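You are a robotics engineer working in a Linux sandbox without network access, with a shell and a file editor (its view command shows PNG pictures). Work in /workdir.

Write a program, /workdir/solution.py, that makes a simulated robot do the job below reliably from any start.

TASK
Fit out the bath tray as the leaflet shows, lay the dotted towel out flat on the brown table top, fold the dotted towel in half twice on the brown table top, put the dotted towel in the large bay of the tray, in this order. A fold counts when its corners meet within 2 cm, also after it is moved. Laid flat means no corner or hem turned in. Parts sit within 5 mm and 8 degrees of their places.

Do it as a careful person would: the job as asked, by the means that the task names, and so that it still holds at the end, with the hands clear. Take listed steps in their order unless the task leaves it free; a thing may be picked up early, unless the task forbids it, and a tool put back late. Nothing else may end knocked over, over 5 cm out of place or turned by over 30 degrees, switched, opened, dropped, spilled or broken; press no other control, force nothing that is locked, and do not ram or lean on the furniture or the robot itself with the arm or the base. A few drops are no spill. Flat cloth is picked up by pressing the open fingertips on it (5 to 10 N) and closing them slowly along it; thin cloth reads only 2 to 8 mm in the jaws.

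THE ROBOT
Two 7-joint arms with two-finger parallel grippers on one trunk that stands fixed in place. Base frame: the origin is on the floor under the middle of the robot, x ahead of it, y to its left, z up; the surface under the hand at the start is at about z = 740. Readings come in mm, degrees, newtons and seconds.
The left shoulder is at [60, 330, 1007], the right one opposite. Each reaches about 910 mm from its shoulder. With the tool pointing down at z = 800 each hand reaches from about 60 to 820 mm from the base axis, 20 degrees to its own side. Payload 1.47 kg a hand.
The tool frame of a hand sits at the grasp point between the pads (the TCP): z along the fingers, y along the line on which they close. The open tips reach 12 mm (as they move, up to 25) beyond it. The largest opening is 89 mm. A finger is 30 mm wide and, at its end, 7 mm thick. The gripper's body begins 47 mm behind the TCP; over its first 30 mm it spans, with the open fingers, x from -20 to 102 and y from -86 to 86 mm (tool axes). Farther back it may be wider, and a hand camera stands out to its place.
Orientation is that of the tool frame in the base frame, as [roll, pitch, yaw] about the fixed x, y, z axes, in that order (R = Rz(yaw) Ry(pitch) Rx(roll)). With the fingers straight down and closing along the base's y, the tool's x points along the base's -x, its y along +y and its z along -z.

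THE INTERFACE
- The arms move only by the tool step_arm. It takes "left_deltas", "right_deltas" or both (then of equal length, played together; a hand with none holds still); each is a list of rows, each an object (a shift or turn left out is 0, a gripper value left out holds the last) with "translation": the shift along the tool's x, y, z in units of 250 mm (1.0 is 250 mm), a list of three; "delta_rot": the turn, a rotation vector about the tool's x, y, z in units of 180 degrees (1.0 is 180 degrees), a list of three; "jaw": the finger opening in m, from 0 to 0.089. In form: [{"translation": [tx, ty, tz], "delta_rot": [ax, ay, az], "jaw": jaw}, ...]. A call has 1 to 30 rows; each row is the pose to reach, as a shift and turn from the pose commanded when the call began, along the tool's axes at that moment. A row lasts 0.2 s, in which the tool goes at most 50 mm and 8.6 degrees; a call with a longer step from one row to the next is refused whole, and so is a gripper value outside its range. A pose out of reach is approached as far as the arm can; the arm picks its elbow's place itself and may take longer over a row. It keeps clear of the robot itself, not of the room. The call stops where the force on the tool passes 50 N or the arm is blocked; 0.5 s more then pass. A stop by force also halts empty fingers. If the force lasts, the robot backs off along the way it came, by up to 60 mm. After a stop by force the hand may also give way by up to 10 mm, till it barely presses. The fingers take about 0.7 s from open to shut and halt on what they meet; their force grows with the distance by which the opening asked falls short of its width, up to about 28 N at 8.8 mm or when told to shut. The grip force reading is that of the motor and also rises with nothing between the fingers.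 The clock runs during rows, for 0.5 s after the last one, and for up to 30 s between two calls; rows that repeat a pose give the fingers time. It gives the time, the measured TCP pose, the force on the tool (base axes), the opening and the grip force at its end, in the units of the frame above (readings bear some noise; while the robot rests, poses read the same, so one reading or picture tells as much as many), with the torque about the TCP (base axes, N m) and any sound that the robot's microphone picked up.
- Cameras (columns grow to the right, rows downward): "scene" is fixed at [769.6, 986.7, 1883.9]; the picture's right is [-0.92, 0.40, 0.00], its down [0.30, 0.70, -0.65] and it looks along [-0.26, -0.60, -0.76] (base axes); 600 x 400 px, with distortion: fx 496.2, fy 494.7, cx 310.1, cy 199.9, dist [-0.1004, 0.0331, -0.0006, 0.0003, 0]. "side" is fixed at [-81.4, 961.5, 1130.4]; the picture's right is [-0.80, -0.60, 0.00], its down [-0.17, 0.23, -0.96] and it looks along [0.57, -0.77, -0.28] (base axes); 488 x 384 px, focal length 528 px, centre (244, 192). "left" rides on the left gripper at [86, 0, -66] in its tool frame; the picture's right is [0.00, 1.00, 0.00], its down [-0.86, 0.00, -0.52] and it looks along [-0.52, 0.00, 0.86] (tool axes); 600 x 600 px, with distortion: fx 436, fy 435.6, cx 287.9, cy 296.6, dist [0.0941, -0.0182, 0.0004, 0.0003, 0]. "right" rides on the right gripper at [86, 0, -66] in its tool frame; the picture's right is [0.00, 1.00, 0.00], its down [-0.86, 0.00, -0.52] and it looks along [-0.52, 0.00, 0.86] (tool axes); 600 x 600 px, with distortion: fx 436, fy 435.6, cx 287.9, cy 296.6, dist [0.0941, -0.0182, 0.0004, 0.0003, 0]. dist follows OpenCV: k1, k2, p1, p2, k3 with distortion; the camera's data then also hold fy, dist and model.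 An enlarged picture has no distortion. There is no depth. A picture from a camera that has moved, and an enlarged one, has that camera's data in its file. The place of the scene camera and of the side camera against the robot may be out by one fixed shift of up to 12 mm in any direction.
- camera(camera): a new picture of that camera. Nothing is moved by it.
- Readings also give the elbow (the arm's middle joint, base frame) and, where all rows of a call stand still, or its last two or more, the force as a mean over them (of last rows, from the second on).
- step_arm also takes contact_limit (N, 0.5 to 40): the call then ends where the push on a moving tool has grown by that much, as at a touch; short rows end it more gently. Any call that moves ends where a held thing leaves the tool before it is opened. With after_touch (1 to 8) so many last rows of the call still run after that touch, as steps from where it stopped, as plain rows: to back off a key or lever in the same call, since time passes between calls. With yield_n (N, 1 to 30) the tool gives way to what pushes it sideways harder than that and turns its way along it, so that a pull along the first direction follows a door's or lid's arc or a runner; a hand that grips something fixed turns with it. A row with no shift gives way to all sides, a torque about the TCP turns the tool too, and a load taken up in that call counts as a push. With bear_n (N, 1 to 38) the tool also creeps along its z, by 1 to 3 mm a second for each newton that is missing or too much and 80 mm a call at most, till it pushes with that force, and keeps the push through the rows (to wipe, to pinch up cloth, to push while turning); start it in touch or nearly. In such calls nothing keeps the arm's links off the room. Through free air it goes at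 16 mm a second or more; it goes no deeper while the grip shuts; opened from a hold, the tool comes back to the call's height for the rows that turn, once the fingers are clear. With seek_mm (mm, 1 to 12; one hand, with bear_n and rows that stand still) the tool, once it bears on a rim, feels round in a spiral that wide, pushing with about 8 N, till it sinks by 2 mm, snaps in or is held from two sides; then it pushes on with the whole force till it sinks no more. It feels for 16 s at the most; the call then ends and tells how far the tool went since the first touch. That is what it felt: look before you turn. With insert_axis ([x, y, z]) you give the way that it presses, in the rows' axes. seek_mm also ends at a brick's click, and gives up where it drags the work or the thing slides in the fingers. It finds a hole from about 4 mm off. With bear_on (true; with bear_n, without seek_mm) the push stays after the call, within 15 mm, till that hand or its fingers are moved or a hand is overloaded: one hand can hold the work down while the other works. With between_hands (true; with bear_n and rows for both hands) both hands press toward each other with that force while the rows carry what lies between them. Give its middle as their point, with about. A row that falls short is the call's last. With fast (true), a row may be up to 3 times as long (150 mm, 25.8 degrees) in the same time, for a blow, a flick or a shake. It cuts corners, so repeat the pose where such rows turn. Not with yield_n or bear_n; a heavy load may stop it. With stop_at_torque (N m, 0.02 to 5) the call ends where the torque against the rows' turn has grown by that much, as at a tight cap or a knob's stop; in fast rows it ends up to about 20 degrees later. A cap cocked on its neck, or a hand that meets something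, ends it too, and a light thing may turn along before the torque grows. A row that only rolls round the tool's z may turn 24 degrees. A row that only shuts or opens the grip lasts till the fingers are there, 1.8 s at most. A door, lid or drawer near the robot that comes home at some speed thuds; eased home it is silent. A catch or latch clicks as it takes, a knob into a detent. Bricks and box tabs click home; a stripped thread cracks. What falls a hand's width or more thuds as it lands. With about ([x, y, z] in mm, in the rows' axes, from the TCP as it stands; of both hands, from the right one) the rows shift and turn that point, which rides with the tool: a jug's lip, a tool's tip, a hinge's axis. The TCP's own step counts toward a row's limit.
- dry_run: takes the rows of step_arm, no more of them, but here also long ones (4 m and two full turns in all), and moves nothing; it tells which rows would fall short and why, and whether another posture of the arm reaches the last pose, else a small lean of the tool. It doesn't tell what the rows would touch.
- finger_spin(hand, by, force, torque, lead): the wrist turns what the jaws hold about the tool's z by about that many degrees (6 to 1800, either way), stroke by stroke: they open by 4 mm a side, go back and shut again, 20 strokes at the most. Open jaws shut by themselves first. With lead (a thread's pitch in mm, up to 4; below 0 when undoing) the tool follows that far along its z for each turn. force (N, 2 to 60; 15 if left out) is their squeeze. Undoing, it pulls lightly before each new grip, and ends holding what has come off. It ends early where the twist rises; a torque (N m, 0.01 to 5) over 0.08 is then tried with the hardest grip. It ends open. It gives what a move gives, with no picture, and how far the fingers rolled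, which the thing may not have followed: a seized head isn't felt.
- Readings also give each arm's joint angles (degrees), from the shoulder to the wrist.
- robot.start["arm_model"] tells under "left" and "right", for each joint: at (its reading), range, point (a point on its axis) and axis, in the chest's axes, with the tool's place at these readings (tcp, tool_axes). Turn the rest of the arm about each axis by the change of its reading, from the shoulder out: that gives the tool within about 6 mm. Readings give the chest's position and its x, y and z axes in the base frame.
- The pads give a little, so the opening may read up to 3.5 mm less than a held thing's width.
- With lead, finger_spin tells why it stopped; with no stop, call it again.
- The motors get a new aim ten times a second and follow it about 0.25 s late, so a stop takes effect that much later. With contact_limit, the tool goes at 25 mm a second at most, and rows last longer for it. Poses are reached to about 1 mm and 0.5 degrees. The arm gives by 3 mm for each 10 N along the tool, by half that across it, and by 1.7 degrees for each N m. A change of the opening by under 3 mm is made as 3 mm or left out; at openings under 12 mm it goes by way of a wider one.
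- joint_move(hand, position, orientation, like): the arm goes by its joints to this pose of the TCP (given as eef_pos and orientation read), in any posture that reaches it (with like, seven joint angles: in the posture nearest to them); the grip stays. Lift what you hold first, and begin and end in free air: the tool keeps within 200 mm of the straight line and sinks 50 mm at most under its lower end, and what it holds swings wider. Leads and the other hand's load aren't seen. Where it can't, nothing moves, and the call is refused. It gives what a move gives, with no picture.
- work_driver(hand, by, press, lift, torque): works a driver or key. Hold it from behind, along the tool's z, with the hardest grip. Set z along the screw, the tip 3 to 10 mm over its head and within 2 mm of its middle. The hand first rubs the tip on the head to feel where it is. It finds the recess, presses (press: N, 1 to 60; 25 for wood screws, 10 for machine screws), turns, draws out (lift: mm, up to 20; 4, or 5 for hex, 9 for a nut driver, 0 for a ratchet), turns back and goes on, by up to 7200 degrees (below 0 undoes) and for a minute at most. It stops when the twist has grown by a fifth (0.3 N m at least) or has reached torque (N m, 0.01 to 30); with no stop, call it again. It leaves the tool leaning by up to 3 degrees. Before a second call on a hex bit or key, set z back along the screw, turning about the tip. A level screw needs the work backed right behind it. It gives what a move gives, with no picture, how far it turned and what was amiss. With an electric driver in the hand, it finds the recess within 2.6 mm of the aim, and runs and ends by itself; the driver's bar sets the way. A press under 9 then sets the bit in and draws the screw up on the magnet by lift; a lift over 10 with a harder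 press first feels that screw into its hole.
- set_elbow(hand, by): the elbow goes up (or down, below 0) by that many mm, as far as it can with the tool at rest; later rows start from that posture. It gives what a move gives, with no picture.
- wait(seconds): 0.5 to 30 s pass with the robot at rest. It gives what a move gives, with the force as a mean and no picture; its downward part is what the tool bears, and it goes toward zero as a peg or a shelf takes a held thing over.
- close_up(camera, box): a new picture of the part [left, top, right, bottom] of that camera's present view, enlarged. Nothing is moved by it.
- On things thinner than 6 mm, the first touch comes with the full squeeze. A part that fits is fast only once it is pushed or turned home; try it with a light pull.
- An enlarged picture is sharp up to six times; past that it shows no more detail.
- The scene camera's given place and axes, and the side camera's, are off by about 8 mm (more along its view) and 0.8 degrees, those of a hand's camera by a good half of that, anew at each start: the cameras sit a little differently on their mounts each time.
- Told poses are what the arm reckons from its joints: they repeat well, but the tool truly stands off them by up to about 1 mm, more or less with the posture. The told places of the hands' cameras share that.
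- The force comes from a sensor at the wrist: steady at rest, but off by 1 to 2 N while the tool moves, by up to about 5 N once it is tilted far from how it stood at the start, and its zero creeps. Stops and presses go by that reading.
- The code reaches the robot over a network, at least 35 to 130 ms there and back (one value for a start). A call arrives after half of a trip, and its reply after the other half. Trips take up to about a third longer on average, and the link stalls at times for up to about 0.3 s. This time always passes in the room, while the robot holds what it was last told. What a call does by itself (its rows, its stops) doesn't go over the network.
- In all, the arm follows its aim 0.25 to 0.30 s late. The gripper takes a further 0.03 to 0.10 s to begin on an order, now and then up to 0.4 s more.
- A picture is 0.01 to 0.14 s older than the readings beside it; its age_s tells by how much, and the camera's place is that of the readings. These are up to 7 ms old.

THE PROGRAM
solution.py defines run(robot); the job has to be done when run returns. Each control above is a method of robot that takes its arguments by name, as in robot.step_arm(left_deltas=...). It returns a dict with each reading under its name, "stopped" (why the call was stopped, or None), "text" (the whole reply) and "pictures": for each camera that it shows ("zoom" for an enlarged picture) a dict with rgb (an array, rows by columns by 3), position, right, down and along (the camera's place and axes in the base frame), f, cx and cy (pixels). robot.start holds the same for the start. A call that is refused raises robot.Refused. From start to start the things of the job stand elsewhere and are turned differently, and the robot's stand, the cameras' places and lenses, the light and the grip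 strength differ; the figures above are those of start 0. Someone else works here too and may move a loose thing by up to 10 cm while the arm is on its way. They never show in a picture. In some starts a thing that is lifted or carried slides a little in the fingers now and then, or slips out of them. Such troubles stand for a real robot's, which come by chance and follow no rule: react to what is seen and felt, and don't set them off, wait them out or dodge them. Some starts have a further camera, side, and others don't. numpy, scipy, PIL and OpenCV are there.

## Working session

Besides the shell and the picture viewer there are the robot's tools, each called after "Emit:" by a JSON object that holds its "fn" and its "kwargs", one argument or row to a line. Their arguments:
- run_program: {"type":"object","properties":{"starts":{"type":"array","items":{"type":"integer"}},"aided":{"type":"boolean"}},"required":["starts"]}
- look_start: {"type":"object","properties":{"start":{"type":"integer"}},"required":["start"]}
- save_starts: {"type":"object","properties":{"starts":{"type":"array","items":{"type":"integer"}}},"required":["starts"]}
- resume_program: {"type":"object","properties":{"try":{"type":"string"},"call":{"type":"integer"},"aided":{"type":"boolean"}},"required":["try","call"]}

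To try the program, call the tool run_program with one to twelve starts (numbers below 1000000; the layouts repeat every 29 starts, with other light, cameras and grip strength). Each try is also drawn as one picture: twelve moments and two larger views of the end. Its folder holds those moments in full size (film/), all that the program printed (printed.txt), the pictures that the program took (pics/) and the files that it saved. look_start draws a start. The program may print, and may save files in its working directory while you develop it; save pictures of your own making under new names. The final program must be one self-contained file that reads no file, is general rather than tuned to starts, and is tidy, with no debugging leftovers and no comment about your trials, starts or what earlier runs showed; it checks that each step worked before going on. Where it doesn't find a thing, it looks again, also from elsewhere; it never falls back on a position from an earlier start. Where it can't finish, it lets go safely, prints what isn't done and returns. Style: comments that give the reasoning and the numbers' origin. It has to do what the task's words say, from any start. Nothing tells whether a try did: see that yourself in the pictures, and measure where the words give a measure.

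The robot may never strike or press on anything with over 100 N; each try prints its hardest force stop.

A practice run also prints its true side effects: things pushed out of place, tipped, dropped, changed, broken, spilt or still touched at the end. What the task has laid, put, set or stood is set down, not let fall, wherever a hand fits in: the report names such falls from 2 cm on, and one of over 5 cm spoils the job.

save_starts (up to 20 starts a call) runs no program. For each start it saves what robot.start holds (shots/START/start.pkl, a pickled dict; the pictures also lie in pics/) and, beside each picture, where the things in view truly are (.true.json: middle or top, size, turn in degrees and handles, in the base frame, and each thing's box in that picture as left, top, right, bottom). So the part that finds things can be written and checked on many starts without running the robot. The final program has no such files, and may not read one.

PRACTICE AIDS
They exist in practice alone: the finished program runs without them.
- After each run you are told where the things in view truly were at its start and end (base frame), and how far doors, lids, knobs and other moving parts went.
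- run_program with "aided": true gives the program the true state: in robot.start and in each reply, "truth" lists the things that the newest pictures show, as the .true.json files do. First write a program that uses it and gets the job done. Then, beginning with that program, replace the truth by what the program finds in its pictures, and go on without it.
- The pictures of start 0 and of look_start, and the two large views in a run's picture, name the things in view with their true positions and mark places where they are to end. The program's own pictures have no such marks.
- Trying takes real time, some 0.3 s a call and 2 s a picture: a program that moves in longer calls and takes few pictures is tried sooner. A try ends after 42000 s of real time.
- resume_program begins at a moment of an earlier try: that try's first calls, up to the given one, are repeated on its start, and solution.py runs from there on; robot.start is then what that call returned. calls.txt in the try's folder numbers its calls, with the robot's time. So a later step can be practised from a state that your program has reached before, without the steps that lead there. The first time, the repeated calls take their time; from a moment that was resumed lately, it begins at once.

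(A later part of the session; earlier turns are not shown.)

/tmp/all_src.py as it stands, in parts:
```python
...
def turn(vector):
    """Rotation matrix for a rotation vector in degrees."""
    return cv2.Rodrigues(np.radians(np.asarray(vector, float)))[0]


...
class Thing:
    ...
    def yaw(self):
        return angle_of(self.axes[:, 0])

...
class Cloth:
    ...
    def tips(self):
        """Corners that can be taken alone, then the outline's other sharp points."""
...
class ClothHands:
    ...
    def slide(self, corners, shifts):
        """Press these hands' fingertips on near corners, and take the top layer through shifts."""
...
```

Emit:
{"fn": "run_program", "kwargs": {
  "starts": [145,147,148,149,151,153,154,155,158,161,167,171],
  "aided": true
}}

```text
start 145: the program ran to its end; ended at 921 s after 457 calls; force stops 0; side effects: none; picture: runs/035_start145/film.png
truly, at the start (base frame, mm): bottle stand middle [387.0, 312.0, 765.0], turned 120.0 degrees; small shampoo bottle middle [572.0, 503.0, 785.0], turned -98.0 degrees; small conditioner bottle middle [422.0, 605.0, 785.0], turned 71.0 degrees; small body wash bottle middle [437.0, 496.0, 785.0], turned 69.0 degrees; blue soap dish middle [529.0, 281.0, 765.0], turned 45.0 degrees; yuzu soap middle [502.0, 423.0, 753.0], turned 2.0 degrees; dotted towel middle [505.0, 148.0, 762.0], its own corners [[503.0, 129.0, 741.0], [618.0, 114.0, 748.0], [429.0, 98.0, 772.0], [340.0, 139.0, 741.0]], 22% lying open; brown table top top [640.0, 50.0, 740.0], turned -90.0 degrees; large bay of the tray top [475.0, -280.0, 746.0], turned -90.0 degrees; cypress bath tray middle [475.0, -250.0, 761.0], turned -90.0 degrees; leaflet middle [765.0, -68.0, 873.0], turned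 -94.0 degrees
truly, at the end (base frame, mm): bottle stand middle [522.0, -141.0, 771.0], turned -90.0 degrees; small shampoo bottle middle [570.0, -142.0, 791.0], turned -120.0 degrees; small conditioner bottle middle [522.0, -142.0, 791.0], turned 60.0 degrees; small body wash bottle middle [474.0, -141.0, 791.0], turned -7.0 degrees; blue soap dish middle [397.0, -141.0, 771.0], turned -90.0 degrees; yuzu soap middle [398.0, -142.0, 801.0], turned 90.0 degrees; dotted towel middle [389.0, 182.0, 743.0], its own corners [[309.0, 378.0, 749.0], [322.0, 391.0, 741.0], [309.0, -18.0, 742.0], [306.0, -13.0, 752.0]], 50% lying open; brown table top top [640.0, 50.0, 740.0], turned -90.0 degrees; large bay of the tray top [475.0, -280.0, 746.0], turned -90.0 degrees
EXC

start 147: the program ran to its end; ended at 1199 s after 588 calls; force stops 0; side effects: tenugui is still touched; picture: runs/035_start147/film.png
truly, at the start (base frame, mm): bottle stand middle [430.0, 383.0, 765.0], turned 119.0 degrees; small shampoo bottle middle [240.0, 450.0, 785.0], turned 43.0 degrees; small conditioner bottle middle [472.0, 263.0, 785.0], turned 93.0 degrees; small body wash bottle middle [322.0, 480.0, 785.0], turned 105.0 degrees; blue soap dish middle [708.0, 456.0, 765.0], turned -17.0 degrees; yuzu soap middle [423.0, 525.0, 753.0], turned -126.0 degrees; dotted towel middle [379.0, 52.0, 763.0], its own corners [[408.0, 62.0, 741.0], [503.0, 31.0, 752.0], [308.0, -28.0, 781.0], [230.0, 4.0, 741.0]], 23% lying open; brown table top top [540.0, 50.0, 740.0], turned -90.0 degrees; large bay of the tray top [375.0, -280.0, 746.0], turned -90.0 degrees; cypress bath tray middle [375.0, -250.0, 761.0], turned -90.0 degrees; leaflet middle [717.0, 99.0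, 873.0], turned -87.0 degrees
truly, at the end (base frame, mm): bottle stand middle [424.0, -145.0, 771.0], turned 90.0 degrees; small shampoo bottle middle [471.0, -146.0, 791.0], turned -2.0 degrees; small conditioner bottle middle [423.0, -146.0, 791.0], turned 47.0 degrees; small body wash bottle middle [375.0, -145.0, 791.0], turned 75.0 degrees; blue soap dish middle [300.0, -144.0, 771.0], turned 90.0 degrees; yuzu soap middle [302.0, -145.0, 801.0], turned -90.0 degrees; dotted towel middle [415.0, 170.0, 741.0], its own corners [[560.0, 384.0, 741.0], [246.0, 368.0, 747.0], [266.0, -39.0, 745.0], [585.0, -29.0, 752.0]], 98% lying open; brown table top top [540.0, 50.0, 740.0], turned -90.0 degrees; large bay of the tray top [376.0, -282.0, 746.0], turned -90.0 degrees; leaflet middle [717.0, 99.0, 873.0], turned -87.0 degrees; cypress bath tray middle [377.0, -252.0, 761.0], turned -90.0 degrees
EXC

start 148: the program ran to its end; ended at 758 s after 364 calls; force stops 0; side effects: tenugui is still touched; picture: runs/035_start148/film.png
truly, at the start (base frame, mm): bottle stand middle [371.0, 367.0, 765.0], turned 0.0 degrees; small shampoo bottle middle [577.0, 270.0, 785.0], turned 5.0 degrees; small conditioner bottle middle [598.0, 370.0, 785.0], turned 101.0 degrees; small body wash bottle middle [439.0, 326.0, 785.0], turned 166.0 degrees; blue soap dish middle [579.0, 184.0, 765.0], turned 110.0 degrees; yuzu soap middle [670.0, 406.0, 753.0], turned 116.0 degrees; dotted towel middle [523.0, -21.0, 762.0], its own corners [[533.0, -8.0, 741.0], [640.0, -30.0, 746.0], [456.0, -50.0, 767.0], [397.0, -94.0, 741.0]], 21% lying open; brown table top top [690.0, -50.0, 740.0], turned -90.0 degrees; large bay of the tray top [525.0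, -380.0, 746.0], turned -90.0 degrees; cypress bath tray middle [525.0, -350.0, 761.0], turned -90.0 degrees
truly, at the end (base frame, mm): bottle stand middle [572.0, -242.0, 771.0], turned 90.0 degrees; small shampoo bottle middle [619.0, -243.0, 791.0], turned -29.0 degrees; small conditioner bottle middle [572.0, -242.0, 791.0], turned 77.0 degrees; small body wash bottle middle [523.0, -243.0, 791.0], turned 134.0 degrees; blue soap dish middle [448.0, -241.0, 771.0], turned 90.0 degrees; yuzu soap middle [448.0, -242.0, 801.0], turned 90.0 degrees; dotted towel middle [427.0, 95.0, 743.0], its own corners [[350.0, 300.0, 741.0], [374.0, 271.0, 757.0], [377.0, -96.0, 761.0], [359.0, -114.0, 741.0]], 51% lying open; brown table top top [690.0, -50.0, 740.0], turned -90.0 degrees; large bay of the tray top [526.0, -379.0, 746.0], turned -90.0 degrees; cypress bath tray middle [526.0, -349.0, 761.0], turned -90.0 degrees; leaflet middle [824.0, -162.0, 873.0], turned -81.0 degrees
EXC

start 149: the program ran to its end; ended at 722 s after 355 calls; force stops 0; side effects: tenugui is still touched; picture: runs/035_start149/film.png
truly, at the start (base frame, mm): bottle stand middle [465.0, 158.0, 765.0], turned 16.0 degrees; small shampoo bottle middle [661.0, 404.0, 785.0], turned -16.0 degrees; small conditioner bottle middle [546.0, 96.0, 785.0], turned -80.0 degrees; small body wash bottle middle [483.0, 293.0, 785.0], turned -110.0 degrees; blue soap dish middle [656.0, 152.0, 765.0], turned 83.0 degrees; yuzu soap middle [650.0, 247.0, 753.0], turned 53.0 degrees; dotted towel middle [608.0, -66.0, 762.0], its own corners [[630.0, -52.0, 741.0], [735.0, -116.0, 747.0], [554.0, -17.0, 769.0], [448.0, -56.0, 741.0]], 20% lying open; brown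 table top top [740.0, -100.0, 740.0], turned -90.0 degrees; large bay of the tray top [575.0, -430.0, 746.0], turned -90.0 degrees; cypress bath tray middle [575.0, -400.0, 761.0], turned -90.0 degrees; folded blue t-shirt middle [572.0, 975.0, 771.0], turned -89.0 degrees; folded blue t-shirt middle [575.0, 980.0, 750.0], turned -91.0 degrees; leaflet middle [876.0, -63.0, 873.0], turned -81.0 degrees
truly, at the end (base frame, mm): bottle stand middle [621.0, -291.0, 771.0], turned -90.0 degrees; small shampoo bottle middle [668.0, -290.0, 791.0], turned -62.0 degrees; small conditioner bottle middle [620.0, -291.0, 791.0], turned -124.0 degrees; small body wash bottle middle [572.0, -290.0, 791.0], turned -153.0 degrees; blue soap dish middle [496.0, -290.0, 771.0], turned 91.0 degrees; yuzu soap middle [495.0, -291.0, 801.0], turned 91.0 degrees; dotted towel middle [582.0, -424.0, 756.0], its own corners [[490.0, -368.0, 755.0], [491.0, -357.0, 764.0], [491.0, -368.0, 788.0], [513.0, -372.0, 797.0]], 22% lying open; brown table top top [740.0, -100.0, 740.0], turned -90.0 degrees; large bay of the tray top [574.0, -429.0, 746.0], turned -90.0 degrees; cypress bath tray middle [574.0, -399.0, 761.0], turned -90.0 degrees
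EXC

start 151: the program ran to its end; ended at 732 s after 360 calls; force stops 0; side effects: tenugui is still touched; picture: runs/035_start151/film.png
truly, at the start (base frame, mm): bottle stand middle [536.0, 101.0, 765.0], turned -159.0 degrees; small shampoo bottle middle [421.0, 362.0, 785.0], turned 38.0 degrees; small conditioner bottle middle [629.0, 18.0, 785.0], turned 41.0 degrees; small body wash bottle middle [432.0, 275.0, 785.0], turned 84.0 degrees; blue soap dish middle [586.0, 311.0, 765.0], turned -67.0 degrees; yuzu soap middle [787.0, 86.0, 753.0], turned 163.0 degrees; dotted towel middle [554.0, -69.0, 762.0], its own corners [[581.0, -65.0, 741.0], [678.0, -70.0, 751.0], [495.0, -84.0, 766.0], [406.0, -128.0, 742.0]], 22% lying open; brown table top top [690.0, -150.0, 740.0], turned -90.0 degrees; large bay of the tray top [525.0, -480.0, 746.0], turned -90.0 degrees; cypress bath tray middle [525.0, -450.0, 761.0], turned -90.0 degrees
truly, at the end (base frame, mm): bottle stand middle [571.0, -342.0, 771.0], turned 90.0 degrees; small shampoo bottle middle [618.0, -341.0, 791.0], turned -8.0 degrees; small conditioner bottle middle [570.0, -342.0, 791.0], turned 10.0 degrees; small body wash bottle middle [523.0, -341.0, 791.0], turned 41.0 degrees; blue soap dish middle [447.0, -341.0, 771.0], turned -90.0 degrees; yuzu soap middle [448.0, -341.0, 801.0], turned 89.0 degrees; dotted towel middle [436.0, 58.0, 742.0], its own corners [[360.0, 258.0, 742.0], [369.0, 268.0, 741.0], [353.0, -145.0, 741.0], [359.0, -138.0, 748.0]], 50% lying open; brown table top top [690.0, -150.0, 740.0], turned -90.0 degrees; large bay of the tray top [525.0, -480.0, 746.0], turned -90.0 degrees
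EXC

start 153: the program ran to its end; ended at 727 s after 342 calls; force stops 0; side effects: tenugui is still touched; picture: runs/035_start153/film.png
truly, at the start (base frame, mm): bottle stand middle [499.0, 284.0, 765.0], turned 146.0 degrees; small shampoo bottle middle [674.0, 412.0, 785.0], turned 40.0 degrees; small conditioner bottle middle [461.0, 438.0, 785.0], turned 30.0 degrees; small body wash bottle middle [487.0, 169.0, 785.0], turned 22.0 degrees; blue soap dish middle [714.0, 187.0, 765.0], turned 42.0 degrees; yuzu soap middle [810.0, 355.0, 753.0], turned 67.0 degrees; dotted towel middle [611.0, 74.0, 760.0], its own corners [[627.0, 72.0, 741.0], [716.0, 4.0, 750.0], [524.0, 58.0, 756.0], [457.0, 75.0, 741.0]], 23% lying open; brown table top top [740.0, 0.0, 740.0], turned -90.0 degrees; large bay of the tray top [575.0, -330.0, 746.0], turned -90.0 degrees; cypress bath tray middle [575.0, -300.0, 761.0], turned -90.0 degrees
truly, at the end (base frame, mm): bottle stand middle [621.0, -192.0, 771.0], turned -90.0 degrees; small shampoo bottle middle [668.0, -192.0, 791.0], turned 24.0 degrees; small conditioner bottle middle [620.0, -192.0, 791.0], turned 16.0 degrees; small body wash bottle middle [574.0, -192.0, 791.0], turned -9.0 degrees; blue soap dish middle [495.0, -192.0, 771.0], turned -90.0 degrees; yuzu soap middle [494.0, -192.0, 801.0], turned 90.0 degrees; dotted towel middle [481.0, 96.0, 742.0], its own corners [[410.0, -109.0, 741.0], [428.0, -86.0, 751.0], [414.0, 261.0, 758.0], [407.0, 296.0, 741.0]], 50% lying open; brown table top top [740.0, 0.0, 740.0], turned -90.0 degrees; large bay of the tray top [575.0, -330.0, 746.0], turned -90.0 degrees; cypress bath tray middle [575.0, -300.0, 761.0], turned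 -90.0 degrees
EXC

start 154: the program ran to its end; ended at 725 s after 371 calls; force stops 0; side effects: tenugui is still touched; picture: runs/035_start154/film.png
truly, at the start (base frame, mm): bottle stand middle [690.0, 336.0, 765.0], turned -25.0 degrees; small shampoo bottle middle [536.0, 220.0, 785.0], turned 102.0 degrees; small conditioner bottle middle [474.0, 430.0, 785.0], turned 16.0 degrees; small body wash bottle middle [469.0, 172.0, 785.0], turned 85.0 degrees; blue soap dish middle [733.0, 496.0, 765.0], turned 137.0 degrees; yuzu soap middle [599.0, 505.0, 753.0], turned 58.0 degrees; dotted towel middle [604.0, 110.0, 760.0], its own corners [[617.0, 116.0, 741.0], [714.0, 52.0, 746.0], [512.0, 114.0, 765.0], [446.0, 110.0, 741.0]], 22% lying open; brown table top top [740.0, 0.0, 740.0], turned -90.0 degrees; large bay of the tray top [575.0, -330.0, 746.0], turned -90.0 degrees; cypress bath tray middle [575.0, -300.0, 761.0], turned -90.0 degrees
truly, at the end (base frame, mm): bottle stand middle [621.0, -193.0, 771.0], turned -90.0 degrees; small shampoo bottle middle [669.0, -193.0, 791.0], turned 101.0 degrees; small conditioner bottle middle [622.0, -193.0, 791.0], turned 3.0 degrees; small body wash bottle middle [574.0, -192.0, 791.0], turned 58.0 degrees; blue soap dish middle [496.0, -191.0, 771.0], turned -90.0 degrees; yuzu soap middle [496.0, -192.0, 801.0], turned 90.0 degrees; dotted towel middle [643.0, 113.0, 742.0], its own corners [[569.0, -98.0, 742.0], [576.0, -93.0, 743.0], [566.0, 319.0, 749.0], [564.0, 316.0, 742.0]], 51% lying open; brown table top top [740.0, 0.0, 740.0], turned -90.0 degrees; large bay of the tray top [575.0, -330.0, 746.0], turned -90.0 degrees; cypress bath tray middle [575.0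, -300.0, 761.0], turned -90.0 degrees
EXC

start 155: the program ran to its end; ended at 757 s after 373 calls; force stops 0; side effects: tenugui is still touched; picture: runs/035_start155/film.png
truly, at the start (base frame, mm): bottle stand middle [406.0, 431.0, 765.0], turned 99.0 degrees; small shampoo bottle middle [357.0, 284.0, 785.0], turned -132.0 degrees; small conditioner bottle middle [367.0, 171.0, 785.0], turned 108.0 degrees; small body wash bottle middle [614.0, 226.0, 785.0], turned 38.0 degrees; blue soap dish middle [747.0, 184.0, 765.0], turned -18.0 degrees; yuzu soap middle [534.0, 188.0, 753.0], turned -9.0 degrees; dotted towel middle [429.0, -46.0, 762.0], its own corners [[433.0, -50.0, 741.0], [547.0, -91.0, 749.0], [334.0, -64.0, 766.0], [267.0, -65.0, 741.0]], 23% lying open; brown table top top [590.0, -100.0, 740.0], turned -90.0 degrees; large bay of the tray top [425.0, -430.0, 746.0], turned -90.0 degrees; cypress bath tray middle [425.0, -400.0, 761.0], turned -90.0 degrees; leaflet middle [713.0, -130.0, 873.0], turned -87.0 degrees
truly, at the end (base frame, mm): bottle stand middle [473.0, -292.0, 771.0], turned 90.0 degrees; small shampoo bottle middle [520.0, -291.0, 791.0], turned 171.0 degrees; small conditioner bottle middle [472.0, -292.0, 791.0], turned 46.0 degrees; small body wash bottle middle [425.0, -292.0, 791.0], turned -8.0 degrees; blue soap dish middle [347.0, -293.0, 771.0], turned -90.0 degrees; yuzu soap middle [347.0, -292.0, 801.0], turned -90.0 degrees; dotted towel middle [415.0, 5.0, 741.0], its own corners [[254.0, -200.0, 743.0], [557.0, -166.0, 754.0], [580.0, 195.0, 750.0], [265.0, 211.0, 741.0]], 97% lying open; brown table top top [590.0, -100.0, 740.0], turned -90.0 degrees; large bay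 of the tray top [425.0, -430.0, 746.0], turned -90.0 degrees; leaflet middle [713.0, -130.0, 873.0], turned -87.0 degrees; cypress bath tray middle [425.0, -400.0, 761.0], turned -90.0 degrees
EXC

start 158: the program ran to its end; ended at 774 s after 384 calls; force stops 0; side effects: tenugui is still touched; picture: runs/035_start158/film.png
truly, at the start (base frame, mm): bottle stand middle [662.0, 353.0, 765.0], turned -160.0 degrees; small shampoo bottle middle [632.0, 150.0, 785.0], turned 17.0 degrees; small conditioner bottle middle [505.0, 346.0, 785.0], turned 101.0 degrees; small body wash bottle middle [566.0, 198.0, 785.0], turned 85.0 degrees; blue soap dish middle [469.0, 259.0, 765.0], turned -177.0 degrees; yuzu soap middle [709.0, 31.0, 753.0], turned -118.0 degrees; dotted towel middle [604.0, -65.0, 761.0], its own corners [[624.0, -74.0, 741.0], [692.0, -156.0, 756.0], [509.0, -42.0, 750.0], [454.0, -7.0, 742.0]], 22% lying open; brown table top top [740.0, -150.0, 740.0], turned -90.0 degrees; large bay of the tray top [575.0, -480.0, 746.0], turned -90.0 degrees; cypress bath tray middle [575.0, -450.0, 761.0], turned -90.0 degrees
truly, at the end (base frame, mm): bottle stand middle [621.0, -341.0, 771.0], turned -90.0 degrees; small shampoo bottle middle [668.0, -340.0, 791.0], turned -98.0 degrees; small conditioner bottle middle [622.0, -340.0, 791.0], turned 57.0 degrees; small body wash bottle middle [573.0, -340.0, 791.0], turned 45.0 degrees; blue soap dish middle [495.0, -341.0, 771.0], turned -90.0 degrees; yuzu soap middle [496.0, -342.0, 801.0], turned -90.0 degrees; dotted towel middle [575.0, -17.0, 744.0], its own corners [[467.0, -141.0, 741.0], [728.0, -160.0, 773.0], [732.0, 170.0, 742.0], [418.0, 167.0, 748.0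]], 78% lying open; brown table top top [740.0, -150.0, 740.0], turned -90.0 degrees; large bay of the tray top [573.0, -479.0, 746.0], turned -90.0 degrees; leaflet middle [950.0, -122.0, 873.0], turned -93.0 degrees; cypress bath tray middle [573.0, -449.0, 761.0], turned -90.0 degrees
EXC

start 161: the program ran to its end; ended at 766 s after 406 calls; force stops 1, the hardest at 55 N; side effects: tenugui is still touched; picture: runs/035_start161/film.png
truly, at the start (base frame, mm): bottle stand middle [328.0, 305.0, 765.0], turned -35.0 degrees; small shampoo bottle middle [482.0, 505.0, 785.0], turned 42.0 degrees; small conditioner bottle middle [515.0, 155.0, 785.0], turned -93.0 degrees; small body wash bottle middle [699.0, 339.0, 785.0], turned -128.0 degrees; blue soap dish middle [723.0, 250.0, 765.0], turned -112.0 degrees; yuzu soap middle [686.0, 495.0, 753.0], turned 144.0 degrees; dotted towel middle [451.0, 15.0, 762.0], its own corners [[486.0, 4.0, 744.0], [555.0, -59.0, 754.0], [359.0, 4.0, 756.0], [300.0, 46.0, 741.0]], 22% lying open; brown table top top [590.0, 0.0, 740.0], turned -90.0 degrees; large bay of the tray top [425.0, -330.0, 746.0], turned -90.0 degrees; cypress bath tray middle [425.0, -300.0, 761.0], turned -90.0 degrees; leaflet middle [707.0, -90.0, 873.0], turned -80.0 degrees
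truly, at the end (base frame, mm): bottle stand middle [472.0, -194.0, 771.0], turned -90.0 degrees; small shampoo bottle middle [519.0, -193.0, 791.0], turned 8.0 degrees; small conditioner bottle middle [471.0, -195.0, 791.0], turned -121.0 degrees; small body wash bottle middle [423.0, -194.0, 791.0], turned -174.0 degrees; blue soap dish middle [348.0, -193.0, 771.0], turned 90.0 degrees; yuzu soap middle [349.0, -193.0, 801.0], turned 90.0 degrees; dotted towel middle [389.0, -19.0, 750.0], its own corners [[559.0, -46.0, 752.0], [335.0, -67.0, 767.0], [418.0, 154.0, 746.0], [221.0, -56.0, 713.0]], 43% lying open; brown table top top [590.0, 0.0, 740.0], turned -90.0 degrees; leaflet middle [707.0, -90.0, 873.0], turned -80.0 degrees; cypress bath tray middle [426.0, -301.0, 761.0], turned -90.0 degrees
EXC

start 167: the program ran to its end; ended at 688 s after 345 calls; force stops 0; side effects: none; picture: runs/035_start167/film.png
truly, at the start (base frame, mm): bottle stand middle [528.0, 181.0, 765.0], turned -92.0 degrees; small shampoo bottle middle [689.0, 30.0, 785.0], turned 103.0 degrees; small conditioner bottle middle [804.0, 296.0, 785.0], turned -24.0 degrees; small body wash bottle middle [537.0, 283.0, 785.0], turned -93.0 degrees; blue soap dish middle [497.0, 82.0, 765.0], turned 50.0 degrees; yuzu soap middle [689.0, 264.0, 753.0], turned 99.0 degrees; dotted towel middle [613.0, -132.0, 763.0], its own corners [[629.0, -132.0, 741.0], [741.0, -152.0, 752.0], [527.0, -165.0, 761.0], [445.0, -146.0, 742.0]], 22% lying open; brown table top top [740.0, -150.0, 740.0], turned -90.0 degrees; large bay of the tray top [575.0, -480.0, 746.0], turned -90.0 degrees; cypress bath tray middle [575.0, -450.0, 761.0], turned -90.0 degrees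; leaflet middle [855.0, -91.0, 873.0], turned -86.0 degrees
truly, at the end (base frame, mm): bottle stand middle [621.0, -341.0, 771.0], turned -90.0 degrees; small shampoo bottle middle [668.0, -340.0, 791.0], turned 82.0 degrees; small conditioner bottle middle [620.0, -341.0, 791.0], turned -59.0 degrees; small body wash bottle middle [572.0, -341.0, 791.0], turned -122.0 degrees; blue soap dish middle [496.0, -343.0, 771.0], turned 91.0 degrees; yuzu soap middle [498.0, -344.0, 801.0], turned 91.0 degrees; dotted towel middle [560.0, 42.0, 742.0], its own corners [[401.0, -162.0, 741.0], [718.0, -150.0, 747.0], [722.0, 241.0, 744.0], [411.0, 239.0, 741.0]], 97% lying open; brown table top top [740.0, -150.0, 740.0], turned -90.0 degrees; large bay of the tray top [575.0, -480.0, 746.0], turned -90.0 degrees; leaflet middle [855.0, -91.0, 873.0], turned -86.0 degrees; cypress bath tray middle [575.0, -450.0, 761.0], turned -90.0 degrees
EXC

start 171: the program ran to its end; ended at 732 s after 365 calls; force stops 0; side effects: tenugui is still touched; picture: runs/035_start171/film.png
truly, at the start (base frame, mm): bottle stand middle [401.0, 243.0, 765.0], turned -117.0 degrees; small shampoo bottle middle [460.0, 375.0, 785.0], turned 163.0 degrees; small conditioner bottle middle [631.0, 419.0, 785.0], turned 152.0 degrees; small body wash bottle middle [619.0, 314.0, 785.0], turned 110.0 degrees; blue soap dish middle [450.0, 474.0, 765.0], turned -14.0 degrees; yuzu soap middle [535.0, 279.0, 753.0], turned 129.0 degrees; dotted towel middle [477.0, 4.0, 762.0], its own corners [[489.0, 9.0, 741.0], [602.0, -13.0, 752.0], [402.0, -54.0, 767.0], [342.0, -68.0, 741.0]], 21% lying open; brown table top top [640.0, -50.0, 740.0], turned -90.0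 degrees; large bay of the tray top [475.0, -380.0, 746.0], turned -90.0 degrees; cypress bath tray middle [475.0, -350.0, 761.0], turned -90.0 degrees; leaflet middle [804.0, -154.0, 873.0], turned -72.0 degrees
truly, at the end (base frame, mm): bottle stand middle [522.0, -242.0, 771.0], turned -90.0 degrees; small shampoo bottle middle [569.0, -241.0, 791.0], turned 115.0 degrees; small conditioner bottle middle [521.0, -242.0, 791.0], turned 108.0 degrees; small body wash bottle middle [474.0, -243.0, 791.0], turned 62.0 degrees; blue soap dish middle [397.0, -243.0, 771.0], turned -90.0 degrees; yuzu soap middle [398.0, -242.0, 801.0], turned 90.0 degrees; dotted towel middle [387.0, 77.0, 743.0], its own corners [[346.0, 241.0, 770.0], [340.0, 230.0, 778.0], [321.0, -126.0, 743.0], [315.0, -130.0, 742.0]], 49% lying open; brown table top top [640.0, -50.0, 740.0], turned -90.0 degrees; large bay of the tray top [475.0, -380.0, 746.0], turned -90.0 degrees
EXC
```

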